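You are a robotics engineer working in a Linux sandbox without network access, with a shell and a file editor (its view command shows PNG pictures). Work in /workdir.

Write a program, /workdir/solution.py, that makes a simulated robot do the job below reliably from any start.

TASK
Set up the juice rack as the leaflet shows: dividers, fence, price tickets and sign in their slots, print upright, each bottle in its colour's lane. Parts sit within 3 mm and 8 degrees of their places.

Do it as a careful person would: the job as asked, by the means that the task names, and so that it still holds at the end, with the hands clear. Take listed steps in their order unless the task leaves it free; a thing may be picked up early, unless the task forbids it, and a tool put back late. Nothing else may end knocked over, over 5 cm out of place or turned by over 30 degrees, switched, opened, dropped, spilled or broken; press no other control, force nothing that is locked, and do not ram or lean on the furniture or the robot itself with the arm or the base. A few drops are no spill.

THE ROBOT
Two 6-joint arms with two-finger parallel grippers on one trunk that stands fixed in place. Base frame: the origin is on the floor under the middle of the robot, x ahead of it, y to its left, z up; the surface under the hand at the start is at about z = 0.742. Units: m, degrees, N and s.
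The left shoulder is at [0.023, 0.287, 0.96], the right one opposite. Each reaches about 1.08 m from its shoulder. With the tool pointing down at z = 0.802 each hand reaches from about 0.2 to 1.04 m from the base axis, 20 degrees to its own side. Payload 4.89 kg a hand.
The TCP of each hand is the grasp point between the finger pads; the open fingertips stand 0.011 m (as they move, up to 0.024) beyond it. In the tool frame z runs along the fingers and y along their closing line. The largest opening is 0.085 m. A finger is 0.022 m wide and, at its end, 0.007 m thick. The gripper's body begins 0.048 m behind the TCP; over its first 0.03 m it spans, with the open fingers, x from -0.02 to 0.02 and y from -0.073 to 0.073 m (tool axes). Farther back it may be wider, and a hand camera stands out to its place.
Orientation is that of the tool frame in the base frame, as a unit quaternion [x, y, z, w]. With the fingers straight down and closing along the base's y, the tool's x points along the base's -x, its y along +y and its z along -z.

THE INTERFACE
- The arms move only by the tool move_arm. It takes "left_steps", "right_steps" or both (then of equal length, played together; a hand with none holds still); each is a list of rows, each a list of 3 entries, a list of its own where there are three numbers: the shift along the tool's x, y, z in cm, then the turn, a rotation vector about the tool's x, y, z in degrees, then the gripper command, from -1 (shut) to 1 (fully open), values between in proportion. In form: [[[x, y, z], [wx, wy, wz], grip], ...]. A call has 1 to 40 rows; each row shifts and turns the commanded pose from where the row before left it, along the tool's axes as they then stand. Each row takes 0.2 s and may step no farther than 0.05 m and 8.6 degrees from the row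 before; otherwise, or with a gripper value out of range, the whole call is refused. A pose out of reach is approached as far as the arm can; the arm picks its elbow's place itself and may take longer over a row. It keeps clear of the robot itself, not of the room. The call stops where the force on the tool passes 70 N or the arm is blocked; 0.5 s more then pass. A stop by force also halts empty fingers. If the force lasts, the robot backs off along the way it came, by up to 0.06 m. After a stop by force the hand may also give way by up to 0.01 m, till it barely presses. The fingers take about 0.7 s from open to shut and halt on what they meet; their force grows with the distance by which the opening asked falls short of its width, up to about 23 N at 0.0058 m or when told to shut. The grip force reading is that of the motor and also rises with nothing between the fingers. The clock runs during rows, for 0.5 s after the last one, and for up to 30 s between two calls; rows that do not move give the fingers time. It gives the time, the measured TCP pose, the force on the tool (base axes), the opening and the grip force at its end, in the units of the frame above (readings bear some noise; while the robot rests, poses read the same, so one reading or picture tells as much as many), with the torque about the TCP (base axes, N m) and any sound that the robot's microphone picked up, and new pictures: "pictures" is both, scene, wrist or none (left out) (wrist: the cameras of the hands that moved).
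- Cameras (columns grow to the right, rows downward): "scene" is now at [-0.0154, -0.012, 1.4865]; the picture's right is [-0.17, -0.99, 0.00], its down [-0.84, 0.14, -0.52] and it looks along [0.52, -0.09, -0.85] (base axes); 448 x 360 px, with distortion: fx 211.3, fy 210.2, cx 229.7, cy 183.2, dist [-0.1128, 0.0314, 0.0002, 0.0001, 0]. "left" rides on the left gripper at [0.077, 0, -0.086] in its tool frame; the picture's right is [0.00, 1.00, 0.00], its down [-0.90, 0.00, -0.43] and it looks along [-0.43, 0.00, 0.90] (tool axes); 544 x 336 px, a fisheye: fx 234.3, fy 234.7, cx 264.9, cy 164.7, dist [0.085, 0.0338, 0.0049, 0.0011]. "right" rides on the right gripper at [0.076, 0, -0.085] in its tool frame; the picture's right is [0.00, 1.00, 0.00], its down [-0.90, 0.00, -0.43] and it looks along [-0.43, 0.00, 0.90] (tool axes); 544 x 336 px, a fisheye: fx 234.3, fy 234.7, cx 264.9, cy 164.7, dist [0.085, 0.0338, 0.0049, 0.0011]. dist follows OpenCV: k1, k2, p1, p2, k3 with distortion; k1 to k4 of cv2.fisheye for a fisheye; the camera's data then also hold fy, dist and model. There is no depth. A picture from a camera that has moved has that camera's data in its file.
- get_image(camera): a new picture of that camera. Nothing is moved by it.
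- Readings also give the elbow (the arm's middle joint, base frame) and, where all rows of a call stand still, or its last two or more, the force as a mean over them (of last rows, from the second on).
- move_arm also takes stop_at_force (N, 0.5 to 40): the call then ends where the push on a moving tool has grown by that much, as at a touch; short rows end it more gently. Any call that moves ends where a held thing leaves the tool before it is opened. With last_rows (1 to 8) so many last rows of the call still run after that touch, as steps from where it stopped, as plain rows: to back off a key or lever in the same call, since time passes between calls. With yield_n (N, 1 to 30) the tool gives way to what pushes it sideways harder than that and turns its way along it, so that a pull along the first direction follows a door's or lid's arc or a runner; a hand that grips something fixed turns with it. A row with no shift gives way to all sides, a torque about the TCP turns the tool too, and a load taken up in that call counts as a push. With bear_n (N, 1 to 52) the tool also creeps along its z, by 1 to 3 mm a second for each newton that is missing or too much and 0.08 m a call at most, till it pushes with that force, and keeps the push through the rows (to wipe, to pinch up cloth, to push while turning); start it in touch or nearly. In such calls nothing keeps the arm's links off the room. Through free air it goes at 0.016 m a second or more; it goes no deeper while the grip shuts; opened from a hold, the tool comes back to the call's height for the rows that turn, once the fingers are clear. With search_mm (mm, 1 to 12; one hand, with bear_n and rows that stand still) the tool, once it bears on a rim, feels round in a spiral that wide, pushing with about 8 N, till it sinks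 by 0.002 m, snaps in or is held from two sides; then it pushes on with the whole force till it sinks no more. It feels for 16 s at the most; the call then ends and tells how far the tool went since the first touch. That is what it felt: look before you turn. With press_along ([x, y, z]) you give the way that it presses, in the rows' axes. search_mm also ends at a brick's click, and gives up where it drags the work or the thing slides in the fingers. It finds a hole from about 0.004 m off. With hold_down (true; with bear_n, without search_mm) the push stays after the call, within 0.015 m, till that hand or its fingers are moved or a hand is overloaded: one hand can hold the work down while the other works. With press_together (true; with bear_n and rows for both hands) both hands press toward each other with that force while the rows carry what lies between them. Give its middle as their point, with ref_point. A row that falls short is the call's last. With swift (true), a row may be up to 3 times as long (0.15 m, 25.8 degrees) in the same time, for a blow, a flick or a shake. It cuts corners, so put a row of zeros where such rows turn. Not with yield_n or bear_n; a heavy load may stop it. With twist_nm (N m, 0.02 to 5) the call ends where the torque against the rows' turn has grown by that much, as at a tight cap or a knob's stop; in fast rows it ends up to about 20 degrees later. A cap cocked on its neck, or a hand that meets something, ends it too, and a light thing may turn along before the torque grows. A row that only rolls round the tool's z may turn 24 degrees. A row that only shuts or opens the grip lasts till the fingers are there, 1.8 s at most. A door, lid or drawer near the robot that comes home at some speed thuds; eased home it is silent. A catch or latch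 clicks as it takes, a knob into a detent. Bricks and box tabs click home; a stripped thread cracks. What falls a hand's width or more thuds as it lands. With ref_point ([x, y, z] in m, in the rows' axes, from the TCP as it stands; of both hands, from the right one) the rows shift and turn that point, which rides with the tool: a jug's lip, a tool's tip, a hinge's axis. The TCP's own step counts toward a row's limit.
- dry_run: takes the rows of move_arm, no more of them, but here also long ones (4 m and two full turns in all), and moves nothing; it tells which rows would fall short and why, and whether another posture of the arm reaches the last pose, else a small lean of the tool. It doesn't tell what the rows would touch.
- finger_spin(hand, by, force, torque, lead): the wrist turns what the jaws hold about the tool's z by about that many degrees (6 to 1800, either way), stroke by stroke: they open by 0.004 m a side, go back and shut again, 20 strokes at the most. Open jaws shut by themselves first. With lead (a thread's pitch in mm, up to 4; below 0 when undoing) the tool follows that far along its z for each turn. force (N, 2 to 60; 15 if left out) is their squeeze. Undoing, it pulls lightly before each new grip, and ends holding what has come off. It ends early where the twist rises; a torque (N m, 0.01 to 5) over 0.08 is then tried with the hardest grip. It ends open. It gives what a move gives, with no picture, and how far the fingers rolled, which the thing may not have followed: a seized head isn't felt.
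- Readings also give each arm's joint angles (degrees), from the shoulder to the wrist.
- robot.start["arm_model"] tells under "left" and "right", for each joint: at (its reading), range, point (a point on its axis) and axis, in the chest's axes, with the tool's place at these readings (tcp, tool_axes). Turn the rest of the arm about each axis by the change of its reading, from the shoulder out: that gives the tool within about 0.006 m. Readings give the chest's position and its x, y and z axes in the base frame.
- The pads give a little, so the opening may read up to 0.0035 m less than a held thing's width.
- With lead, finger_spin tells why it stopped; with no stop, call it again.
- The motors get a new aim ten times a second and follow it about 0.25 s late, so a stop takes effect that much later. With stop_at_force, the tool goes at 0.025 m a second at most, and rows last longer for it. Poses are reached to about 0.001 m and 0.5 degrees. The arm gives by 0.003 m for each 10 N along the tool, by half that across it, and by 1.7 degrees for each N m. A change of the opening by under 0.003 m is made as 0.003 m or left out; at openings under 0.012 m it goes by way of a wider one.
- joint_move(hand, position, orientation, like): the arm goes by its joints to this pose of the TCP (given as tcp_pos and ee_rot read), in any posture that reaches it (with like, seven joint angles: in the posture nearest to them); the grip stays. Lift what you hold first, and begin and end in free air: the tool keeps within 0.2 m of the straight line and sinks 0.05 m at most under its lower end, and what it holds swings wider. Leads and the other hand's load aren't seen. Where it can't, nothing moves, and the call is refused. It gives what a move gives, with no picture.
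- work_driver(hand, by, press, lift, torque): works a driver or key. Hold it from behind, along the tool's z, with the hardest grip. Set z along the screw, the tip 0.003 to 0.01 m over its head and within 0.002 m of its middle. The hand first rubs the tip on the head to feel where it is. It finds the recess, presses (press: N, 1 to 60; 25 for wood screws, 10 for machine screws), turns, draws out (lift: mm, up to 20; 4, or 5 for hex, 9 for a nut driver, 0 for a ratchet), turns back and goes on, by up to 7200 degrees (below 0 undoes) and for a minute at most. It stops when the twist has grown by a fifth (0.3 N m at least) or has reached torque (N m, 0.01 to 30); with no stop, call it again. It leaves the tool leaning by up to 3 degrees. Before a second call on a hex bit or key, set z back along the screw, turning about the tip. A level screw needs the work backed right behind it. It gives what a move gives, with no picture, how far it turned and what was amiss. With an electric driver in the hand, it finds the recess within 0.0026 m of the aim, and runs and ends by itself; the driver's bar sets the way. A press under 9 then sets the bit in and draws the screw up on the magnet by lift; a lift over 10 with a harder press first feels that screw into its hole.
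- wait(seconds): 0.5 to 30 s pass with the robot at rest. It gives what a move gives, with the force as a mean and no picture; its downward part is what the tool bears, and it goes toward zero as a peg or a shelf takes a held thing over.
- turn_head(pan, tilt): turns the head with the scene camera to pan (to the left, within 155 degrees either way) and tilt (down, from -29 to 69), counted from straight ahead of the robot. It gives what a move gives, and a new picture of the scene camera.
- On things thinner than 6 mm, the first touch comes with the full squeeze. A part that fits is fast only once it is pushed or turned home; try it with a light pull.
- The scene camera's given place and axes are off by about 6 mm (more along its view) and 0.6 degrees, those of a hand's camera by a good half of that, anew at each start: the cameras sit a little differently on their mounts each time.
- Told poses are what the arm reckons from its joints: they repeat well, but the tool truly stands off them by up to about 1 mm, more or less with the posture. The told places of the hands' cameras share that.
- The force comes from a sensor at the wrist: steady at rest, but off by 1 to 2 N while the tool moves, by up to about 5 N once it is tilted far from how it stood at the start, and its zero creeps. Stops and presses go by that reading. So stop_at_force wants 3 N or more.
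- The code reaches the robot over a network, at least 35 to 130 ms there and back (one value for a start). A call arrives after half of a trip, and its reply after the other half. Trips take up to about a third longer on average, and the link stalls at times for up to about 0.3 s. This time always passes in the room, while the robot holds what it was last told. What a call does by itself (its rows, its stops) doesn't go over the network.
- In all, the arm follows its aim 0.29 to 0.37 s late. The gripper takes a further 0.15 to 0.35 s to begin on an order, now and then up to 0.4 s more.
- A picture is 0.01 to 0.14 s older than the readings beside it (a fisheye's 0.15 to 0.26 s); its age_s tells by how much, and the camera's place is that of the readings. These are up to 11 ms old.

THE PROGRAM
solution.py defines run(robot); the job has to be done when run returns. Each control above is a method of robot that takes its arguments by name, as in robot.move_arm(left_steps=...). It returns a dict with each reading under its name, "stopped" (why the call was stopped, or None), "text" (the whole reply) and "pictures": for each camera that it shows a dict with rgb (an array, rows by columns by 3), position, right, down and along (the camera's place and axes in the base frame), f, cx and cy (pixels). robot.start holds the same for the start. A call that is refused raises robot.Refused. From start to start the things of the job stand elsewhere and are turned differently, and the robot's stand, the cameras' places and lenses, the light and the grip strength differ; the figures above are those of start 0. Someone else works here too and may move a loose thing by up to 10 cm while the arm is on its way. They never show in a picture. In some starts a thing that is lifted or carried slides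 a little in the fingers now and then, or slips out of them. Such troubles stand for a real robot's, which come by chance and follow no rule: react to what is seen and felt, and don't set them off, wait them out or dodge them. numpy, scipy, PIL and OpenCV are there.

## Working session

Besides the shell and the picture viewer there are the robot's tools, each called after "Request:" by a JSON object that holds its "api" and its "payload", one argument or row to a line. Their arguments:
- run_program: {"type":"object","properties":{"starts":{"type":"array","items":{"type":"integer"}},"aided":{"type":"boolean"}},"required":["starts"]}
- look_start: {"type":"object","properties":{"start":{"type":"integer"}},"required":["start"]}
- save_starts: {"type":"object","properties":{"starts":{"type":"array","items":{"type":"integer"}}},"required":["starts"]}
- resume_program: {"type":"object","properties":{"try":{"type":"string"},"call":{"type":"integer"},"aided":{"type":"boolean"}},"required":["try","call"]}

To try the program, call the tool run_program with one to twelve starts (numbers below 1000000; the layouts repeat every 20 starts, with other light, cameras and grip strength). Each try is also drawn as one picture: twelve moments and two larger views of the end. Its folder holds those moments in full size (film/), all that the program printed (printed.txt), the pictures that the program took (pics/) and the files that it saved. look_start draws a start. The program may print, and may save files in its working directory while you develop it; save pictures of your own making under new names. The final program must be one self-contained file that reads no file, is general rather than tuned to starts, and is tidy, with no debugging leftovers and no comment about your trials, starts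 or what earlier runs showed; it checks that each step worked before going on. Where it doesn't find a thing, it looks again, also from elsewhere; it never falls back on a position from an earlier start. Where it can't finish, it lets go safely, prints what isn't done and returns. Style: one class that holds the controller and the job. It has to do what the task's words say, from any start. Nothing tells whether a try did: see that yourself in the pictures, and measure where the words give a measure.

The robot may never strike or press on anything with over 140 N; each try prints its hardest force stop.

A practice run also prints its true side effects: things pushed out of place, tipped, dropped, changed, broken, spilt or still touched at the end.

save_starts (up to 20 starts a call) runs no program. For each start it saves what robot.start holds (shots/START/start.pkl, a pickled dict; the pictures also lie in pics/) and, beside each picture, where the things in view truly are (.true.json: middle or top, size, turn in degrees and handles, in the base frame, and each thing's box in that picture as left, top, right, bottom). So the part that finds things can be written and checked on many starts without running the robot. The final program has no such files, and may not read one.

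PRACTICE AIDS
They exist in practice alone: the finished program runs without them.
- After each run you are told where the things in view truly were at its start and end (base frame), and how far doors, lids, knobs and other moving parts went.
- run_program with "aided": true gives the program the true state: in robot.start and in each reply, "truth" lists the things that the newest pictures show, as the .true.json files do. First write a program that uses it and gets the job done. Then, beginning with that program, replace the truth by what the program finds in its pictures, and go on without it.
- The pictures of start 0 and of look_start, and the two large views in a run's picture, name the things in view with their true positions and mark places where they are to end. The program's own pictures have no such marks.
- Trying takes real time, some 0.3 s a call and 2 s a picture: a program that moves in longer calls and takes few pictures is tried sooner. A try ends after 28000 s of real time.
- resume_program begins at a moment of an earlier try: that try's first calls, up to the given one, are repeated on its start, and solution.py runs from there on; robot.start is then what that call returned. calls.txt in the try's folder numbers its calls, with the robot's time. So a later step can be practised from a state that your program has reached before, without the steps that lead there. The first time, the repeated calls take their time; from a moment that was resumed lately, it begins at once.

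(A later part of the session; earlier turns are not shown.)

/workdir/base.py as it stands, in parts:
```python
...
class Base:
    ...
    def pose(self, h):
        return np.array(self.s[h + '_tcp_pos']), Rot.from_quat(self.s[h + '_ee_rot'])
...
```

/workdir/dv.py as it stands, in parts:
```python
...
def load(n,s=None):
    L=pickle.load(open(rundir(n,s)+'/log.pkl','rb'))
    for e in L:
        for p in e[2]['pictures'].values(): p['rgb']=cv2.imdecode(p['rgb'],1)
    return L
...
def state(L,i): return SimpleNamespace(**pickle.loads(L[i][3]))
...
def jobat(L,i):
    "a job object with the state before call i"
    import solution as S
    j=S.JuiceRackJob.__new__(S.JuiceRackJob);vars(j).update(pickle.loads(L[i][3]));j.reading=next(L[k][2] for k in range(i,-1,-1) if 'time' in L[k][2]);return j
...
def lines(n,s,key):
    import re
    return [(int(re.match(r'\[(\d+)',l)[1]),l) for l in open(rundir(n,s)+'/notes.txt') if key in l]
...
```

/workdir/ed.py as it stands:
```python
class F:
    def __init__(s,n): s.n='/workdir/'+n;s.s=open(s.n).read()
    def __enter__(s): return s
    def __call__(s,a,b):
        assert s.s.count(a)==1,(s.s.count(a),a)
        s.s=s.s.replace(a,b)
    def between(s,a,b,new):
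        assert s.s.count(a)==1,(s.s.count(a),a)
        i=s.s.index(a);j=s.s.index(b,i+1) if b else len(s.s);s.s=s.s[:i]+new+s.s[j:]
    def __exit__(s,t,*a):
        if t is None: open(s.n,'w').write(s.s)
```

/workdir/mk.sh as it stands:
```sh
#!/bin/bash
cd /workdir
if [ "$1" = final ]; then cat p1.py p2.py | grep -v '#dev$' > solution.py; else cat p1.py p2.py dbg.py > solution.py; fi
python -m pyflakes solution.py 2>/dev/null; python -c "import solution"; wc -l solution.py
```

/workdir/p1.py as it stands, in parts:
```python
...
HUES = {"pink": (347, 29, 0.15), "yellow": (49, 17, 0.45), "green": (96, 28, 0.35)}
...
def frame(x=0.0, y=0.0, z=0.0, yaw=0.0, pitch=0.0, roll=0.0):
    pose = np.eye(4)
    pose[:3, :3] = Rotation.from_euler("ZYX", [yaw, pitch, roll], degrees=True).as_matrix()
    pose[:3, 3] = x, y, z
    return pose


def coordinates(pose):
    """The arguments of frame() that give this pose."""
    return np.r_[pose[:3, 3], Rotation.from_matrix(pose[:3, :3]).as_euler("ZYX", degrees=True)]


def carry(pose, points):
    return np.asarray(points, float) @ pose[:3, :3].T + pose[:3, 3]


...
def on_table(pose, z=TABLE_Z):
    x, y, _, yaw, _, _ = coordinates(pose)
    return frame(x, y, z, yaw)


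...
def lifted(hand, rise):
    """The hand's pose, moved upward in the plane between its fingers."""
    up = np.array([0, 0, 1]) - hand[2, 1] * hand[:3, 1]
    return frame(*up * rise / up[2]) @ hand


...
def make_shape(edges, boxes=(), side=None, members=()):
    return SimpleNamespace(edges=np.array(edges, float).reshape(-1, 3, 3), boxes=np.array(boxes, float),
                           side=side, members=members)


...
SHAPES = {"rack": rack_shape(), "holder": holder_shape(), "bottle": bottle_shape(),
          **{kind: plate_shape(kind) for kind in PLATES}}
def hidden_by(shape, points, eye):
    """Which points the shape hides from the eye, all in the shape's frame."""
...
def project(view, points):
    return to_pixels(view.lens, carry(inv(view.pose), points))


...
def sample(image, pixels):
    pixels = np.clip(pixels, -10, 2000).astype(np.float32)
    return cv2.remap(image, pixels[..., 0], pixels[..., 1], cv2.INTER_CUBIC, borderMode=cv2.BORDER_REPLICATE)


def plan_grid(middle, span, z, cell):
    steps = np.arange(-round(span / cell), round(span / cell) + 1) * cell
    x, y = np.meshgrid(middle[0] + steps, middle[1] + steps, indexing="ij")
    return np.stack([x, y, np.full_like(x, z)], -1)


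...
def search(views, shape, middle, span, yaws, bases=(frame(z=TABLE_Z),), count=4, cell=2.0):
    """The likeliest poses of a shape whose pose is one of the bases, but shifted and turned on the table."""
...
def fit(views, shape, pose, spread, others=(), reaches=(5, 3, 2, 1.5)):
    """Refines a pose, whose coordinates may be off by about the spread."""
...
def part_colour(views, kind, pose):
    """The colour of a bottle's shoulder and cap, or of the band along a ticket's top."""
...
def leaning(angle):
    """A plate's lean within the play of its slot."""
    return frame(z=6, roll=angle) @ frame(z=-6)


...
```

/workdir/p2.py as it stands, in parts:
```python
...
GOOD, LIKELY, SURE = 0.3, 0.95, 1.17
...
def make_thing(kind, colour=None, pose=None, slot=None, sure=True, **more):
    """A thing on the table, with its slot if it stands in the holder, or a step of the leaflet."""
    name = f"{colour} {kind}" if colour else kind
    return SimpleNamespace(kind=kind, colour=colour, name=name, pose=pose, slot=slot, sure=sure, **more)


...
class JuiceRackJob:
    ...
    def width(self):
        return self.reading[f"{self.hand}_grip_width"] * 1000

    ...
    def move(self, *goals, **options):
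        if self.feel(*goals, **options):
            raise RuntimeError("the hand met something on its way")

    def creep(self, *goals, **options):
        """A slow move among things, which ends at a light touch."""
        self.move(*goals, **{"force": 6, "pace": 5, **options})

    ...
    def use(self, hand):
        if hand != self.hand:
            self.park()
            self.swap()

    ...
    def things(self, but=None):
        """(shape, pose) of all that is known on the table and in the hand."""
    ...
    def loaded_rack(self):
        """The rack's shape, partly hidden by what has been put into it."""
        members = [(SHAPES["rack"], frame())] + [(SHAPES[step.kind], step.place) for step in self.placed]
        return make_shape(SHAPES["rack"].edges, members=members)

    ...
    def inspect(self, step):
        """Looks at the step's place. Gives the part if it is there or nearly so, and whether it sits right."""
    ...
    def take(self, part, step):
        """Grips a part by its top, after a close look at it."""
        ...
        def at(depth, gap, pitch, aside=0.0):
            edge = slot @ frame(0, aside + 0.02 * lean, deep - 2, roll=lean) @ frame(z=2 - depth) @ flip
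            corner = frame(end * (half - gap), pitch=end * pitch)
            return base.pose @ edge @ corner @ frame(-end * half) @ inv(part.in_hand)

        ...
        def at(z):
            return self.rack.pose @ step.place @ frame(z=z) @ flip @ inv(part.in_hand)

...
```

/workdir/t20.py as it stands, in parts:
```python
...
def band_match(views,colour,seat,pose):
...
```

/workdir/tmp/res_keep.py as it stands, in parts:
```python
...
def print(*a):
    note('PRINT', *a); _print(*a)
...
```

```bash
cd /workdir && python - <<'E'
from ed import F
with F('p1.py') as r:
    r('''            for guess in guesses for yaw in (0, 180)]
    return max(fits, key=lambda result: result.merit)
''','''            for guess in guesses for yaw in (0, 180)]
    # One edge of a wall is easily taken for the other.
    rough = on_table(best_of(fits).pose)
    return best_of(fit([view], shape, rough @ frame(x, y), (3, 3, 2, 1, 0, 0), others, (3, 2, 1.5))
                   for x in (-5, 0, 5) for y in (-4, 0, 4))
''')
    r('''def solve(errors''','''def best_of(results):
    return max(results, key=lambda result: result.merit)


def solve(errors''')
    r('''PRINTED = ("ticket", "sign")
''','''PRINTED = ("ticket", "sign")
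# The box of the coloured band along a ticket's top.
TICKET_BAND = (-26, 26, -1, 1, 30, 42)
''')
    r.between('def find_in_slot','    seated = best(','''def band_match(view, colour, seat, pose):
    """The correlation between the colour that shows around a ticket's seat and the band of one in this pose."""
    grid = carry(seat, plan_grid((0, 0), 36, 38, 0.75)[:, 22:-22])
    rgb = sample(view.rgb, project(view, grid))
    tint = rgb @ np.cos(np.radians(HUES[colour][0] - np.array([0, 120, 240]))) / (rgb.mean(2) + 20)
    band = make_shape([], members=[(make_shape([], [TICKET_BAND]), pose)])
    covered = hidden_by(band, grid.reshape(-1, 3), view.pose[:3, 3]).reshape(tint.shape)
    covered = cv2.GaussianBlur(covered.astype(np.float32), (0, 0), 1.5)
    tint, covered = tint - tint.mean(), covered - covered.mean()
    return (tint * covered).sum() / (norm(tint) * norm(covered) + 1e-9)


def find_in_slot(views, kind, seat, others, colour=None):
    """The best fit of a plate that is seated, stands on the slot's mouth, or has one end on its rim."""
    def fitted(guess, spread):
        result = fit(views, SHAPES[kind], guess, spread, others, (3, 2, 1.5))
        if colour:
            result.merit += 4 * np.mean([band_match(view, colour, seat, result.pose) - 0.45 for view in views])
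        return result

    def best(guesses, leans, spread):
        return best_of(fitted(seat @ leaning(lean) @ guess, spread) for guess in guesses for lean in leans)

''')
with F('p2.py') as r:
    r('result = find_in_slot(views, step.kind, place, self.things())','result = find_in_slot(views, step.kind, place, self.things(), step.colour)')
    r('''        """Looks at the step's place. Gives the part if it is there or nearly so, and whether it sits right."""''',
      '''        """Looks at the step's place. Gives the part if it is there or nearly so."""''')
    r('''            return None, False
        part = make_thing(step.kind, step.colour, result.pose, sure=merit > SURE)
''','''            return None
        part = make_thing(step.kind, step.colour, result.pose, sure=merit > SURE, sits=sits)
''')
    r('return part, sits and part.sure','return part')
    r('''def make_thing(kind, colour=None, pose=None, slot=None, sure=True, **more):''','''def make_thing(kind, colour=None, pose=None, slot=None, sure=True, sits=False, **more):''')
    r('slot=slot, sure=sure, **more)','slot=slot, sure=sure, sits=sits, **more)')
    r('''            part, sits = self.inspect(step) if step.begun else (None, False)
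            if sits:
                return
''','''            part = self.inspect(step) if step.begun else None
            if part and part.sits and part.sure:
                return
''')
    r('''                self.take(part, step)
                self.creep(lifted(self.aim, 16), force=15)
            else:
                self.use("left")''','''                self.take(part, step)
                if part.sits:  # It was only dimly seen in its place, and now it is felt there.
                    self.release(self.width() + 9)
                    return
                self.creep(lifted(self.aim, 16), force=15)
            else:
                self.use("left")''')
    r('''        if not self.inspect(step)[1]:
''','''        part = self.inspect(step)
        if not (part and part.sits and part.sure):
''')
    r('''    def raised(self, pose):''','''    def release(self, opening, **options):
        self.held = None
        self.move(opening=min(85, opening), **options)

    def raised(self, pose):''')
    r('''        self.held = None
        self.move(opening=min(85, self.opening + 14))
''','''        self.release(self.opening + 14)
''')
    r('''        self.held = None
        self.move(opening=7, rest=2)
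''','''        self.release(7, rest=2)
''')
    r('''        self.held = None
        self.move(opening=42)
''','''        self.release(42)
''')
    r('''            self.held = None
            self.move(opening=min(85, self.width() + 12))
''','''            self.release(self.width() + 12)
''')
E
./mk.sh
cat > t23.py <<'E'
from dv import *
import re
from multiprocessing import Pool
def one(d):
    n,s=int(d.split('/')[-1][:3]),int(d.split('start')[1])
    if not os.path.exists(d+'/log.pkl'): return []
    L=load(n,s);out=[]
    for i,l in lines(n,s,'survey rack'):
        m=re.search(r'rack \[(.*)\] ([-\d.]+) ([-\d.]+)',l);p=frame(*np.array(m[1].split(),float));merit=float(m[2])+float(m[3])
        j=jobat(L,i);v=at(L,i)[0];sh=j.loaded_rack();ot=j.things()[-1:] if j.held else []
        b=best_of(fit([v],sh,on_table(p)@frame(x,y),(3,3,2,1,0,0),ot,(3,2,1.5)) for x in(-5,0,5) for y in (-4,0,4))
        ref=j.rack.pose if j.rack.pose is not None else state(L,min(len(L)-1,i+12)).rack.pose
        if ref is None: continue
        out.append([n,s,i,j.hand in j.mounts,merit,b.merit,*coordinates(inv(ref)@p)[:2],*coordinates(inv(ref)@b.pose)[[0,1,3]]])
    return out
if __name__=='__main__':
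    D=[d for d in sorted(glob.glob('/workdir/runs/0*')) if int(d.split('/')[-1][:3])>=26]
    with Pool(2) as P: R=np.array(sum(P.map(one,D,1),[]))
    near=abs(R[:,8:]).max(1)<15
    print(len(R),near.sum(),'merit change',np.percentile((R[:,5]-R[:,4])[near],[0,1,10,50,90,100]))
    for r in R[near&(norm(R[:,6:8]-R[:,8:10],axis=1)>2.5)]: print(r)
    print('far')
    for r in R[~near&(R[:,5]>.9)&(R[:,5]<1.3)]: print(r)
E
OMP_NUM_THREADS=1 python t23.py | tr -s ' '
```

```text
1337 solution.py
658 480 merit change [-0.13 -0.06 -0.01 0.01 0.05 0.82]
[ 26. 43. 382. 1. 1.02 1.64 4.9 -0.74 0.16 -1.12 -0.1 ]
[ 26. 49. 391. 1. 1.04 1.41 2.33 -1.35 -3.66 -1.09 -0.38]
[ 26. 51. 425. 1. 0.86 1.32 -7.03 -1.23 -1.09 -1.07 0.02]
[ 28. 63. 295. 1. 0.63 0.91 -11.93 0.66 -5.67 0.13 0.16]
[ 30. 19. 340. 1. 1.13 1.51 -4.76 -3.84 -0.44 -1.82 0.13]
[ 33. 13. 776. 1. 1.06 1.63 4.98 0.09 0.05 0.12 -0.09]
[ 33. 6. 407. 1. 0.92 0.91 -0.33 -0.11 6. 0.54 0.12]
[ 33. 6. 447. 1. 0.9 0.88 0.03 0.3 6.21 0.91 -0.06]
[ 35. 89. 282. 1. 1.09 1.57 5.94 -0.88 -0.25 -0.77 -0.23]
far
[ 26. 46. 248. 1. 0.67 0.92 19.44 228.18 18.06 227.61 178.92]
[ 30. 17. 223. 1. 0.93 1.01 -50.59 -118.6 -47.51 -118.64 0.09]
[ 30. 17. 336. 1. 0.75 1.02 294.21 -45.84 286.35 -44.08 34.83]
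[ 33. 2. 598. 1. 0.74 0.96 221.03 139.58 219.38 139.01 79.23]
[ 33. 2. 715. 1. 0.72 0.94 221.65 139.99 220.47 138.53 79.07]
[ 33. 6. 367. 1. 0.91 0.96 21.11 229.02 15.05 228.61 178.28]
```

```bash
cd /workdir && python - <<'E'
from ed import F
with F('p2.py') as r:
    r('''            if result.merit > LIKELY:
                seen.append''','''            if result.merit > 1.0:
                seen.append''')
E
./mk.sh; cp p1.py tmp/p1_v35.py; cp p2.py tmp/p2_v35.py
cat > t24.py <<'E'
from t20 import C,Pool
from dv import *
def new(c):
    r=find_in_slot(c['views'],'ticket',c['place'],c['things'],c['colour']);col=part_colour(c['views'],'ticket',r.pose)
    if r.merit<.95 or (col!=c['colour'] and (col or r.merit<1.4)): return 'absent',r.merit
    return ('seat' if (r.pose-c['place'])[2,3]<1.5 else 'askew')+('' if r.merit>1.17 else '?'),r.merit
if __name__=='__main__':
    with Pool(2) as P: R=P.map(new,C)
    for c,r in zip(C,R):
        if r[0]!=c['label']: print(c['id'],c['label'],r)
    for lab in('seat','askew','absent'): print(lab,np.percentile([r[1] for c,r in zip(C,R) if c['label']==lab],[0,5,50,100]))
E
OMP_NUM_THREADS=1 python t24.py
```

```text
1337 solution.py
(35, 89, 292) seat ('askew', np.float64(1.6365183449562437))
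(35, 89, 369) seat ('askew', np.float64(2.01841633900126))
seat [1.46 2.14 2.74 3.36]
askew [2.38 2.45 2.6  3.17]
absent [-1.91 -1.65 -1.36  0.07]
```

Request:
{"api": "run_program", "payload": {
  "starts": [89,90,91,92,93,94,95,96,97,98,99]
}}

```text
start 89: the program ran to its end; ended at 1011 s after 344 calls; force stops 0; side effects: none; picture: runs/036_start89/film.png
truly, at the start (base frame, m): grey juice rack middle [0.45, -0.117, 0.804], turned -87.0 degrees; red sign middle [0.469, 0.115, 0.781], turned 0.0 degrees; clear fence middle [0.469, 0.07, 0.779], turned 0.0 degrees; white divider middle [0.507, 0.025, 0.775], turned 0.0 degrees; white divider middle [0.394, 0.025, 0.775], turned 0.0 degrees; pink price ticket middle [0.304, 0.025, 0.767], turned 0.0 degrees; yellow price ticket middle [0.324, 0.115, 0.767], turned 0.0 degrees; green price ticket middle [0.324, 0.07, 0.767], turned 0.0 degrees; pink juice bottle middle [0.485, -0.286, 0.803], turned -111.0 degrees; pink juice bottle middle [0.355, -0.343, 0.803], turned -102.0 degrees; yellow juice bottle middle [0.418, -0.348, 0.803], turned -94.0 degrees; yellow juice bottle middle [0.359, -0.277, 0.803], turned -68.0 degrees; green juice bottle middle [0.481, -0.352, 0.803], turned -77.0 degrees; green juice bottle middle [0.422, -0.282, 0.803], turned -85.0 degrees; orange t-shirt middle [0.631, -0.53, 0.762], its own corners (two of the hem, then the upper outer ends) [[0.581, -0.553, 0.743], [0.635, -0.524, 0.742], [0.664, -0.592, 0.741], [0.587, -0.415, 0.741]], the middle of its top edge [0.676, -0.495, 0.742], 22% lying open; folded orange t-shirt middle [0.349, -0.525, 0.771], turned -89.0 degrees
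truly, at the end (base frame, m): grey juice rack middle [0.45, -0.117, 0.804], turned -87.0 degrees; red sign middle [0.521, -0.113, 0.888], turned -87.0 degrees; clear fence middle [0.401, -0.12, 0.78], turned -87.0 degrees; white divider middle [0.461, -0.146, 0.776], turned 3.0 degrees; white divider middle [0.457, -0.087, 0.776], turned 3.0 degrees; pink price ticket middle [0.378, -0.061, 0.768], turned -87.0 degrees; yellow price ticket middle [0.381, -0.121, 0.768], turned -87.0 degrees; green price ticket middle [0.385, -0.181, 0.768], turned -87.0 degrees; pink juice bottle middle [0.429, -0.057, 0.815], turned -111.0 degrees; pink juice bottle middle [0.485, -0.055, 0.815], turned -102.0 degrees; yellow juice bottle middle [0.489, -0.115, 0.815], turned -94.0 degrees; yellow juice bottle middle [0.434, -0.117, 0.815], turned -68.0 degrees; green juice bottle middle [0.437, -0.177, 0.815], turned -77.0 degrees; green juice bottle middle [0.492, -0.175, 0.815], turned -85.0 degrees; silver stem middle [0.55, 0.338, 0.796], turned 90.0 degrees; folded orange t-shirt middle [0.349, -0.525, 0.771], turned -89.0 degrees
sign: it is not seen sitting in its place
real 1718

start 90: the program ran to its end; ended at 656 s after 271 calls; force stops 0; side effects: none; picture: runs/036_start90/film.png
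truly, at the start (base frame, m): grey juice rack middle [0.652, -0.015, 0.804], turned 171.0 degrees; red sign middle [0.669, 0.215, 0.781], turned 0.0 degrees; clear fence middle [0.669, 0.17, 0.779], turned 0.0 degrees; white divider middle [0.707, 0.125, 0.775], turned 0.0 degrees; white divider middle [0.594, 0.125, 0.775], turned 0.0 degrees; pink price ticket middle [0.504, 0.125, 0.767], turned 0.0 degrees; yellow price ticket middle [0.524, 0.215, 0.767], turned 0.0 degrees; green price ticket middle [0.524, 0.17, 0.767], turned 0.0 degrees; pink juice bottle middle [0.661, -0.185, 0.803], turned -103.0 degrees; pink juice bottle middle [0.539, -0.258, 0.803], turned -94.0 degrees; yellow juice bottle middle [0.602, -0.254, 0.803], turned -86.0 degrees; yellow juice bottle middle [0.535, -0.193, 0.803], turned -60.0 degrees; green juice bottle middle [0.665, -0.25, 0.803], turned -69.0 degrees; green juice bottle middle [0.598, -0.189, 0.803], turned -77.0 degrees; grey parts holder middle [0.619, 0.17, 0.75], turned -90.0 degrees; blue towel middle [0.535, 0.355, 0.767], its own corners [[0.617, 0.388, 0.768], [0.542, 0.334, 0.752], [0.587, 0.268, 0.756], [0.507, 0.432, 0.748]], 21% lying open
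truly, at the end (base frame, m): grey juice rack middle [0.652, -0.015, 0.804], turned 171.0 degrees; red sign middle [0.641, -0.086, 0.888], turned -9.0 degrees; clear fence middle [0.66, 0.032, 0.78], turned -9.0 degrees; white divider middle [0.62, -0.02, 0.776], turned 81.0 degrees; white divider middle [0.679, -0.029, 0.776], turned 81.0 degrees; pink price ticket middle [0.722, 0.043, 0.768], turned -9.0 degrees; yellow price ticket middle [0.663, 0.053, 0.768], turned -9.0 degrees; green price ticket middle [0.603, 0.06, 0.768], turned -9.0 degrees; pink juice bottle middle [0.706, -0.063, 0.815], turned -103.0 degrees; pink juice bottle middle [0.715, -0.009, 0.815], turned -94.0 degrees; yellow juice bottle middle [0.645, -0.053, 0.815], turned -86.0 degrees; yellow juice bottle middle [0.653, 0.001, 0.815], turned -60.0 degrees; green juice bottle middle [0.586, -0.043, 0.815], turned -70.0 degrees; green juice bottle middle [0.594, 0.01, 0.815], turned -77.0 degrees; silver stem middle [0.75, 0.438, 0.796], turned 90.0 degrees; red ticket holder middle [0.722, 0.382, 0.766], turned -180.0 degrees
green ticket: the green ticket left the fingers
real 1087

start 91: the program ran to its end; ended at 585 s after 252 calls; force stops 0; side effects: none; picture: runs/036_start91/film.png
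truly, at the start (base frame, m): grey juice rack middle [0.51, -0.001, 0.804], turned -174.0 degrees; red sign middle [0.469, 0.215, 0.781], turned 0.0 degrees; clear fence middle [0.469, 0.17, 0.779], turned 0.0 degrees; white divider middle [0.507, 0.125, 0.775], turned 0.0 degrees; white divider middle [0.394, 0.125, 0.775], turned 0.0 degrees; pink price ticket middle [0.304, 0.125, 0.767], turned 0.0 degrees; yellow price ticket middle [0.324, 0.215, 0.767], turned 0.0 degrees; green price ticket middle [0.324, 0.17, 0.767], turned 0.0 degrees; pink juice bottle middle [0.514, -0.173, 0.803], turned -102.0 degrees; pink juice bottle middle [0.394, -0.25, 0.803], turned -93.0 degrees; yellow juice bottle middle [0.457, -0.244, 0.803], turned -85.0 degrees; yellow juice bottle middle [0.389, -0.184, 0.803], turned -59.0 degrees; green juice bottle middle [0.52, -0.239, 0.803], turned -68.0 degrees; green juice bottle middle [0.451, -0.179, 0.803], turned -76.0 degrees; orange t-shirt middle [0.631, -0.43, 0.762], its own corners (two of the hem, then the upper outer ends) [[0.58, -0.453, 0.743], [0.635, -0.424, 0.742], [0.663, -0.492, 0.741], [0.587, -0.315, 0.741]], the middle of its top edge [0.676, -0.395, 0.742], 22% lying open; bottle tray middle [0.454, -0.211, 0.756], turned -85.0 degrees
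truly, at the end (base frame, m): grey juice rack middle [0.51, -0.001, 0.804], turned -174.0 degrees; red sign middle [0.519, -0.072, 0.888], turned 6.0 degrees; clear fence middle [0.505, 0.048, 0.78], turned 6.0 degrees; white divider middle [0.482, -0.013, 0.776], turned -83.0 degrees; white divider middle [0.541, -0.007, 0.776], turned -84.0 degrees; pink price ticket middle [0.562, 0.074, 0.768], turned 6.0 degrees; yellow price ticket middle [0.503, 0.067, 0.768], turned 6.0 degrees; green price ticket middle [0.443, 0.061, 0.768], turned 6.0 degrees; pink juice bottle middle [0.574, -0.032, 0.815], turned -102.0 degrees; pink juice bottle middle [0.568, 0.023, 0.815], turned -93.0 degrees; yellow juice bottle middle [0.508, 0.015, 0.815], turned -85.0 degrees; yellow juice bottle middle [0.514, -0.039, 0.815], turned -59.0 degrees; green juice bottle middle [0.455, -0.046, 0.815], turned -68.0 degrees; green juice bottle middle [0.45, 0.008, 0.815], turned -76.0 degrees; silver stem middle [0.55, 0.438, 0.796], turned 90.0 degrees; folded orange t-shirt middle [0.349, -0.425, 0.771], turned -89.0 degrees
real 914

start 92: the program ran to its end; ended at 638 s after 264 calls; force stops 0; side effects: none; picture: runs/036_start92/film.png
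truly, at the start (base frame, m): grey juice rack middle [0.585, -0.076, 0.804], turned 22.0 degrees; red sign middle [0.566, 0.161, 0.781], turned 1.0 degrees; clear fence middle [0.568, 0.116, 0.779], turned 1.0 degrees; white divider middle [0.607, 0.072, 0.775], turned 1.0 degrees; white divider middle [0.494, 0.069, 0.775], turned 1.0 degrees; pink price ticket middle [0.404, 0.067, 0.767], turned 1.0 degrees; yellow price ticket middle [0.422, 0.157, 0.767], turned 1.0 degrees; green price ticket middle [0.423, 0.112, 0.767], turned 1.0 degrees; pink juice bottle middle [0.579, -0.239, 0.803], turned -105.0 degrees; pink juice bottle middle [0.456, -0.309, 0.803], turned -96.0 degrees; yellow juice bottle middle [0.519, -0.307, 0.803], turned -88.0 degrees; yellow juice bottle middle [0.453, -0.243, 0.803], turned -62.0 degrees; green juice bottle middle [0.582, -0.305, 0.803], turned -71.0 degrees; green juice bottle middle [0.516, -0.241, 0.803], turned -79.0 degrees; silver foot middle [0.614, 0.245, 0.761], turned 90.0 degrees; red ticket holder middle [0.622, 0.332, 0.766], turned 180.0 degrees
truly, at the end (base frame, m): grey juice rack middle [0.585, -0.076, 0.804], turned 22.0 degrees; red sign middle [0.559, -0.01, 0.888], turned 22.0 degrees; clear fence middle [0.603, -0.121, 0.78], turned 22.0 degrees; white divider middle [0.609, -0.057, 0.776], turned -68.0 degrees; white divider middle [0.553, -0.079, 0.776], turned -68.0 degrees; pink price ticket middle [0.555, -0.162, 0.768], turned 22.0 degrees; yellow price ticket middle [0.61, -0.14, 0.768], turned 22.0 degrees; green price ticket middle [0.666, -0.117, 0.768], turned 22.0 degrees; pink juice bottle middle [0.535, -0.114, 0.815], turned -105.0 degrees; pink juice bottle middle [0.516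, -0.063, 0.815], turned -96.0 degrees; yellow juice bottle middle [0.572, -0.042, 0.815], turned -88.0 degrees; yellow juice bottle middle [0.592, -0.092, 0.815], turned -62.0 degrees; green juice bottle middle [0.627, -0.019, 0.815], turned -73.0 degrees; green juice bottle middle [0.647, -0.07, 0.815], turned -79.0 degrees; silver stem middle [0.65, 0.388, 0.796], turned 90.0 degrees; yellow collar middle [0.597, 0.387, 0.762], turned 90.0 degrees
real 955

start 93: the program ran to its end; ended at 1018 s after 346 calls; force stops 0; side effects: none; picture: runs/036_start93/film.png
truly, at the start (base frame, m): grey juice rack middle [0.464, -0.053, 0.804], turned -172.0 degrees; red sign middle [0.46, 0.199, 0.781], turned 2.0 degrees; clear fence middle [0.462, 0.154, 0.779], turned 2.0 degrees; white divider middle [0.502, 0.11, 0.775], turned 2.0 degrees; white divider middle [0.389, 0.106, 0.775], turned 2.0 degrees; pink price ticket middle [0.299, 0.102, 0.767], turned 2.0 degrees; yellow price ticket middle [0.316, 0.193, 0.767], turned 2.0 degrees; green price ticket middle [0.317, 0.148, 0.767], turned 2.0 degrees; pink juice bottle middle [0.482, -0.197, 0.803], turned -107.0 degrees; pink juice bottle middle [0.356, -0.263, 0.803], turned -98.0 degrees; yellow juice bottle middle [0.419, -0.263, 0.803], turned -90.0 degrees; yellow juice bottle middle [0.356, -0.197, 0.803], turned -64.0 degrees; green juice bottle middle [0.482, -0.263, 0.803], turned -73.0 degrees; green juice bottle middle [0.419, -0.197, 0.803], turned -81.0 degrees; orange t-shirt middle [0.631, -0.43, 0.762], its own corners (two of the hem, then the upper outer ends) [[0.58, -0.453, 0.743], [0.635, -0.424, 0.742], [0.663, -0.492, 0.741], [0.587, -0.315, 0.741]],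 the middle of its top edge [0.676, -0.395, 0.742], 22% lying open; price stand leaflet middle [0.79, 0.415, 0.873], turned -90.0 degrees
truly, at the end (base frame, m): grey juice rack middle [0.464, -0.053, 0.804], turned -172.0 degrees; red sign middle [0.473, -0.124, 0.888], turned 8.0 degrees; clear fence middle [0.458, -0.005, 0.78], turned 8.0 degrees; white divider middle [0.435, -0.066, 0.776], turned -83.0 degrees; white divider middle [0.495, -0.058, 0.776], turned -82.0 degrees; pink price ticket middle [0.514, 0.023, 0.768], turned 8.0 degrees; yellow price ticket middle [0.455, 0.015, 0.768], turned 8.0 degrees; green price ticket middle [0.395, 0.008, 0.768], turned 8.0 degrees; pink juice bottle middle [0.528, -0.082, 0.815], turned -107.0 degrees; pink juice bottle middle [0.522, -0.029, 0.815], turned -98.0 degrees; yellow juice bottle middle [0.462, -0.036, 0.815], turned -90.0 degrees; yellow juice bottle middle [0.469, -0.091, 0.815], turned -64.0 degrees; green juice bottle middle [0.41, -0.098, 0.815], turned -73.0 degrees; green juice bottle middle [0.403, -0.044, 0.815], turned -81.0 degrees; silver stem middle [0.55, 0.438, 0.796], turned 90.0 degrees; yellow collar middle [0.497, 0.437, 0.762], turned 90.0 degrees
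pink ticket: no pink ticket is in sight
pink ticket: it is not seen sitting in its place
real 1658

start 94: the program ran to its end; ended at 613 s after 252 calls; force stops 0; side effects: none; picture: runs/036_start94/film.png
truly, at the start (base frame, m): grey juice rack middle [0.493, -0.04, 0.804], turned -11.0 degrees; red sign middle [0.484, 0.208, 0.781], turned -1.0 degrees; clear fence middle [0.483, 0.163, 0.779], turned -1.0 degrees; white divider middle [0.52, 0.117, 0.775], turned -1.0 degrees; white divider middle [0.407, 0.119, 0.775], turned -1.0 degrees; pink price ticket middle [0.317, 0.121, 0.767], turned -1.0 degrees; yellow price ticket middle [0.339, 0.211, 0.767], turned -1.0 degrees; green price ticket middle [0.338, 0.166, 0.767], turned -1.0 degrees; pink juice bottle middle [0.494, -0.191, 0.803], turned -107.0 degrees; pink juice bottle middle [0.367, -0.257, 0.803], turned -98.0 degrees; yellow juice bottle middle [0.43, -0.257, 0.803], turned -90.0 degrees; yellow juice bottle middle [0.368, -0.191, 0.803], turned -64.0 degrees; green juice bottle middle [0.493, -0.257, 0.803], turned -73.0 degrees; green juice bottle middle [0.431, -0.191, 0.803], turned -81.0 degrees; orange t-shirt middle [0.631, -0.43, 0.762], its own corners (two of the hem, then the upper outer ends) [[0.581, -0.453, 0.743], [0.635, -0.424, 0.742], [0.664, -0.492, 0.741], [0.587, -0.315, 0.741]], the middle of its top edge [0.676, -0.395, 0.742], 22% lying open; bottle tray middle [0.431, -0.224, 0.756], turned -90.0 degrees
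truly, at the end (base frame, m): grey juice rack middle [0.493, -0.04, 0.804], turned -11.0 degrees; red sign middle [0.507, 0.03, 0.888], turned -11.0 degrees; clear fence middle [0.484, -0.088, 0.78], turned -11.0 degrees; white divider middle [0.524, -0.037, 0.776], turned 79.0 degrees; white divider middle [0.465, -0.025, 0.776], turned 79.0 degrees; pink price ticket middle [0.421, -0.096, 0.768], turned -11.0 degrees; yellow price ticket middle [0.48, -0.108, 0.768], turned -11.0 degrees; green price ticket middle [0.539, -0.119, 0.768], turned -11.0 degrees; pink juice bottle middle [0.441, 0.008, 0.815], turned -107.0 degrees; pink juice bottle middle [0.431, -0.045, 0.815], turned -98.0 degrees; yellow juice bottle middle [0.5, -0.003, 0.815], turned -90.0 degrees; yellow juice bottle middle [0.49, -0.057, 0.815], turned -64.0 degrees; green juice bottle middle [0.549, -0.067, 0.815], turned -73.0 degrees; green juice bottle middle [0.559, -0.015, 0.815], turned -81.0 degrees; silver stem middle [0.55, 0.438, 0.796], turned 90.0 degrees; yellow collar middle [0.497, 0.437, 0.762], turned 90.0 degrees
real 985

start 95: the program ran to its end; ended at 622 s after 254 calls; force stops 0; side effects: none; picture: runs/036_start95/film.png
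truly, at the start (base frame, m): grey juice rack middle [0.359, -0.02, 0.804], turned -15.0 degrees; red sign middle [0.469, 0.215, 0.781], turned 0.0 degrees; clear fence middle [0.469, 0.17, 0.779], turned 0.0 degrees; white divider middle [0.507, 0.125, 0.775], turned 0.0 degrees; white divider middle [0.394, 0.125, 0.775], turned 0.0 degrees; pink price ticket middle [0.304, 0.125, 0.767], turned 0.0 degrees; yellow price ticket middle [0.324, 0.215, 0.767], turned 0.0 degrees; green price ticket middle [0.324, 0.17, 0.767], turned 0.0 degrees; pink juice bottle middle [0.516, -0.196, 0.803], turned -107.0 degrees; pink juice bottle middle [0.39, -0.261, 0.803], turned -98.0 degrees; yellow juice bottle middle [0.453, -0.262, 0.803], turned -90.0 degrees; yellow juice bottle middle [0.39, -0.195, 0.803], turned -64.0 degrees; green juice bottle middle [0.516, -0.262, 0.803], turned -73.0 degrees; green juice bottle middle [0.453, -0.196, 0.803], turned -81.0 degrees; orange t-shirt middle [0.631, -0.43, 0.762], its own corners (two of the hem, then the upper outer ends) [[0.581, -0.453, 0.743], [0.635, -0.424, 0.742], [0.664, -0.492, 0.741], [0.587, -0.315, 0.741]], the middle of its top edge [0.676, -0.395, 0.742], 22% lying open; silver foot middle [0.514, 0.295, 0.761], turned 90.0 degrees
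truly, at the end (base frame, m): grey juice rack middle [0.359, -0.02, 0.804], turned -15.0 degrees; red sign middle [0.377, 0.049, 0.888], turned -15.0 degrees; clear fence middle [0.346, -0.067, 0.78], turned -15.0 degrees; white divider middle [0.39, -0.019, 0.776], turned 75.0 degrees; white divider middle [0.332, -0.004, 0.776], turned 75.0 degrees; pink price ticket middle [0.283, -0.07, 0.768], turned -15.0 degrees; yellow price ticket middle [0.341, -0.085, 0.768], turned -15.0 degrees; green price ticket middle [0.399, -0.101, 0.768], turned -15.0 degrees; pink juice bottle middle [0.296, -0.021, 0.815], turned -107.0 degrees; pink juice bottle middle [0.31, 0.032, 0.815], turned -98.0 degrees; yellow juice bottle middle [0.368, 0.017, 0.815], turned -90.0 degrees; yellow juice bottle middle [0.354, -0.036, 0.815], turned -64.0 degrees; green juice bottle middle [0.426, 0.001, 0.815], turned -73.0 degrees; green juice bottle middle [0.413, -0.053, 0.815], turned -81.0 degrees; silver stem middle [0.55, 0.438, 0.796], turned 90.0 degrees; yellow collar middle [0.497, 0.437, 0.762], turned 90.0 degrees
real 985

start 96: the program ran to its end; ended at 595 s after 251 calls; force stops 0; side effects: none; picture: runs/036_start96/film.png
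truly, at the start (base frame, m): grey juice rack middle [0.508, -0.081, 0.804], turned 26.0 degrees; red sign middle [0.519, 0.165, 0.781], turned 0.0 degrees; clear fence middle [0.519, 0.12, 0.779], turned 0.0 degrees; white divider middle [0.557, 0.075, 0.775], turned 0.0 degrees; white divider middle [0.444, 0.075, 0.775], turned 0.0 degrees; pink price ticket middle [0.354, 0.075, 0.767], turned 0.0 degrees; yellow price ticket middle [0.374, 0.165, 0.767], turned 0.0 degrees; green price ticket middle [0.374, 0.12, 0.767], turned 0.0 degrees; pink juice bottle middle [0.532, -0.247, 0.803], turned -107.0 degrees; pink juice bottle middle [0.406, -0.313, 0.803], turned -98.0 degrees; yellow juice bottle middle [0.469, -0.313, 0.803], turned -90.0 degrees; yellow juice bottle middle [0.406, -0.247, 0.803], turned -64.0 degrees; green juice bottle middle [0.532, -0.313, 0.803], turned -73.0 degrees; green juice bottle middle [0.469, -0.247, 0.803], turned -81.0 degrees; orange t-shirt middle [0.681, -0.48, 0.762], its own corners (two of the hem, then the upper outer ends) [[0.631, -0.503, 0.743], [0.685, -0.474, 0.742], [0.714, -0.542, 0.741], [0.637, -0.365, 0.741]], the middle of its top edge [0.726, -0.445, 0.742], 22% lying open; grey parts holder middle [0.469, 0.12, 0.75], turned -90.0 degrees
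truly, at the end (base frame, m): grey juice rack middle [0.508, -0.081, 0.804], turned 26.0 degrees; red sign middle [0.477, -0.017, 0.888], turned 26.0 degrees; clear fence middle [0.529, -0.124, 0.78], turned 26.0 degrees; white divider middle [0.531, -0.059, 0.776], turned -64.0 degrees; white divider middle [0.477, -0.086, 0.776], turned -64.0 degrees; pink price ticket middle [0.484, -0.169, 0.768], turned 26.0 degrees; yellow price ticket middle [0.538, -0.143, 0.768], turned 26.0 degrees; green price ticket middle [0.592, -0.116, 0.768], turned 26.0 degrees; pink juice bottle middle [0.438, -0.073, 0.815], turned -107.0 degrees; pink juice bottle middle [0.462, -0.121, 0.815], turned -98.0 degrees; yellow juice bottle middle [0.515, -0.096, 0.815], turned -90.0 degrees; yellow juice bottle middle [0.491, -0.048, 0.815], turned -64.0 degrees; green juice bottle middle [0.57, -0.07, 0.815], turned -73.0 degrees; green juice bottle middle [0.545, -0.021, 0.815], turned -81.0 degrees; silver stem middle [0.6, 0.388, 0.796], turned 90.0 degrees; yellow collar middle [0.547, 0.387, 0.762], turned 90.0 degrees
real 927

start 97: the program ran to its end; ended at 611 s after 252 calls; force stops 0; side effects: none; picture: runs/036_start97/film.png
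truly, at the start (base frame, m): grey juice rack middle [0.578, -0.078, 0.804], turned 146.0 degrees; red sign middle [0.519, 0.165, 0.781], turned 0.0 degrees; clear fence middle [0.519, 0.12, 0.779], turned 0.0 degrees; white divider middle [0.557, 0.075, 0.775], turned 0.0 degrees; white divider middle [0.444, 0.075, 0.775], turned 0.0 degrees; pink price ticket middle [0.354, 0.075, 0.767], turned 0.0 degrees; yellow price ticket middle [0.374, 0.165, 0.767], turned 0.0 degrees; green price ticket middle [0.374, 0.12, 0.767], turned 0.0 degrees; pink juice bottle middle [0.532, -0.247, 0.803], turned -107.0 degrees; pink juice bottle middle [0.406, -0.313, 0.803], turned -98.0 degrees; yellow juice bottle middle [0.469, -0.313, 0.803], turned -90.0 degrees; yellow juice bottle middle [0.406, -0.247, 0.803], turned -64.0 degrees; green juice bottle middle [0.532, -0.313, 0.803], turned -73.0 degrees; green juice bottle middle [0.469, -0.247, 0.803], turned -81.0 degrees; orange t-shirt middle [0.681, -0.48, 0.762], its own corners (two of the hem, then the upper outer ends) [[0.631, -0.503, 0.743], [0.685, -0.474, 0.742], [0.714, -0.542, 0.741], [0.637, -0.365, 0.741]], the middle of its top edge [0.726, -0.445, 0.742], 22% lying open; grey parts holder middle [0.469, 0.12, 0.75], turned -90.0 degrees
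truly, at the end (base frame, m): grey juice rack middle [0.578, -0.078, 0.804], turned 146.0 degrees; red sign middle [0.539, -0.137, 0.888], turned -34.0 degrees; clear fence middle [0.606, -0.038, 0.78], turned -34.0 degrees; white divider middle [0.548, -0.069, 0.776], turned 56.0 degrees; white divider middle [0.598, -0.102, 0.776], turned 56.0 degrees; pink price ticket middle [0.667, -0.054, 0.768], turned -34.0 degrees; yellow price ticket middle [0.616, -0.021, 0.768], turned -34.0 degrees; green price ticket middle [0.566, 0.011, 0.768], turned -34.0 degrees; pink juice bottle middle [0.608, -0.142, 0.815], turned -107.0 degrees; pink juice bottle middle [0.637, -0.097, 0.815], turned -98.0 degrees; yellow juice bottle middle [0.587, -0.064, 0.815], turned -90.0 degrees; yellow juice bottle middle [0.557, -0.107, 0.815], turned -64.0 degrees; green juice bottle middle [0.537, -0.03, 0.815], turned -73.0 degrees; green juice bottle middle [0.509, -0.076, 0.815], turned -81.0 degrees; silver stem middle [0.6, 0.388, 0.796], turned 90.0 degrees; yellow collar middle [0.547, 0.387, 0.762], turned 90.0 degrees
real 986

start 98: the program ran to its end; ended at 594 s after 252 calls; force stops 0; side effects: none; picture: runs/036_start98/film.png
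truly, at the start (base frame, m): grey juice rack middle [0.396, 0.023, 0.804], turned 161.0 degrees; red sign middle [0.486, 0.26, 0.781], turned 1.0 degrees; clear fence middle [0.487, 0.215, 0.779], turned 1.0 degrees; white divider middle [0.526, 0.17, 0.775], turned 1.0 degrees; white divider middle [0.413, 0.168, 0.775], turned 1.0 degrees; pink price ticket middle [0.323, 0.167, 0.767], turned 1.0 degrees; yellow price ticket middle [0.341, 0.257, 0.767], turned 1.0 degrees; green price ticket middle [0.342, 0.212, 0.767], turned 1.0 degrees; pink juice bottle middle [0.528, -0.142, 0.803], turned -107.0 degrees; pink juice bottle middle [0.402, -0.208, 0.803], turned -98.0 degrees; yellow juice bottle middle [0.465, -0.208, 0.803], turned -90.0 degrees; yellow juice bottle middle [0.402, -0.142, 0.803], turned -64.0 degrees; green juice bottle middle [0.528, -0.208, 0.803], turned -73.0 degrees; green juice bottle middle [0.465, -0.142, 0.803], turned -81.0 degrees; silver foot middle [0.564, 0.345, 0.761], turned 90.0 degrees; orange t-shirt middle [0.681, -0.38, 0.762], its own corners (two of the hem, then the upper outer ends) [[0.63, -0.403, 0.743], [0.685, -0.374, 0.742], [0.713, -0.442, 0.741], [0.637, -0.265, 0.741]], the middle of its top edge [0.726, -0.345, 0.742], 22% lying open
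truly, at the end (base frame, m): grey juice rack middle [0.397, 0.023, 0.804], turned 161.0 degrees; red sign middle [0.374, -0.045, 0.888], turned -19.0 degrees; clear fence middle [0.412, 0.069, 0.78], turned -19.0 degrees; white divider middle [0.365, 0.024, 0.776], turned 71.0 degrees; white divider middle [0.422, 0.005, 0.776], turned 71.0 degrees; pink price ticket middle [0.476, 0.069, 0.768], turned -19.0 degrees; yellow price ticket middle [0.419, 0.088, 0.768], turned -19.0 degrees; green price ticket middle [0.361, 0.106, 0.768], turned -19.0 degrees; pink juice bottle middle [0.458, 0.019, 0.815], turned -107.0 degrees; pink juice bottle middle [0.442, -0.032, 0.815], turned -98.0 degrees; yellow juice bottle middle [0.384, -0.012, 0.815], turned -90.0 degrees; yellow juice bottle middle [0.402, 0.038, 0.815], turned -64.0 degrees; green juice bottle middle [0.344, 0.059, 0.815], turned -73.0 degrees; green juice bottle middle [0.328, 0.006, 0.815], turned -81.0 degrees; silver stem middle [0.6, 0.488, 0.796], turned 90.0 degrees; yellow collar middle [0.547, 0.487, 0.762], turned 90.0 degrees
real 919

start 99: the program ran to its end; ended at 601 s after 252 calls; force stops 0; side effects: none; picture: runs/036_start99/film.png
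truly, at the start (base frame, m): grey juice rack middle [0.55, -0.086, 0.804], turned 155.0 degrees; red sign middle [0.519, 0.165, 0.781], turned 0.0 degrees; clear fence middle [0.519, 0.12, 0.779], turned 0.0 degrees; white divider middle [0.557, 0.075, 0.775], turned 0.0 degrees; white divider middle [0.444, 0.075, 0.775], turned 0.0 degrees; pink price ticket middle [0.354, 0.075, 0.767], turned 0.0 degrees; yellow price ticket middle [0.374, 0.165, 0.767], turned 0.0 degrees; green price ticket middle [0.374, 0.12, 0.767], turned 0.0 degrees; pink juice bottle middle [0.532, -0.247, 0.803], turned -107.0 degrees; pink juice bottle middle [0.406, -0.313, 0.803], turned -98.0 degrees; yellow juice bottle middle [0.469, -0.313, 0.803], turned -90.0 degrees; yellow juice bottle middle [0.406, -0.247, 0.803], turned -64.0 degrees; green juice bottle middle [0.532, -0.313, 0.803], turned -73.0 degrees; green juice bottle middle [0.469, -0.247, 0.803], turned -81.0 degrees; grey parts holder middle [0.469, 0.12, 0.75], turned -90.0 degrees; silver foot middle [0.564, 0.245, 0.761], turned 90.0 degrees
truly, at the end (base frame, m): grey juice rack middle [0.55, -0.086, 0.804], turned 155.0 degrees; red sign middle [0.52, -0.151, 0.888], turned -25.0 degrees; clear fence middle [0.571, -0.042, 0.78], turned -25.0 degrees; white divider middle [0.519, -0.081, 0.776], turned 65.0 degrees; white divider middle [0.574, -0.107, 0.776], turned 65.0 degrees; pink price ticket middle [0.634, -0.049, 0.768], turned -25.0 degrees; yellow price ticket middle [0.58, -0.023, 0.768], turned -25.0 degrees; green price ticket middle [0.526, 0.002, 0.768], turned -25.0 degrees; pink juice bottle middle [0.589, -0.145, 0.815], turned -107.0 degrees; pink juice bottle middle [0.61, -0.095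, 0.815], turned -98.0 degrees; yellow juice bottle middle [0.534, -0.12, 0.815], turned -90.0 degrees; yellow juice bottle middle [0.558, -0.07, 0.815], turned -64.0 degrees; green juice bottle middle [0.482, -0.094, 0.815], turned -72.0 degrees; green juice bottle middle [0.502, -0.045, 0.815], turned -81.0 degrees; silver stem middle [0.6, 0.388, 0.796], turned 90.0 degrees; yellow collar middle [0.547, 0.387, 0.762], turned 90.0 degrees
real 923
```

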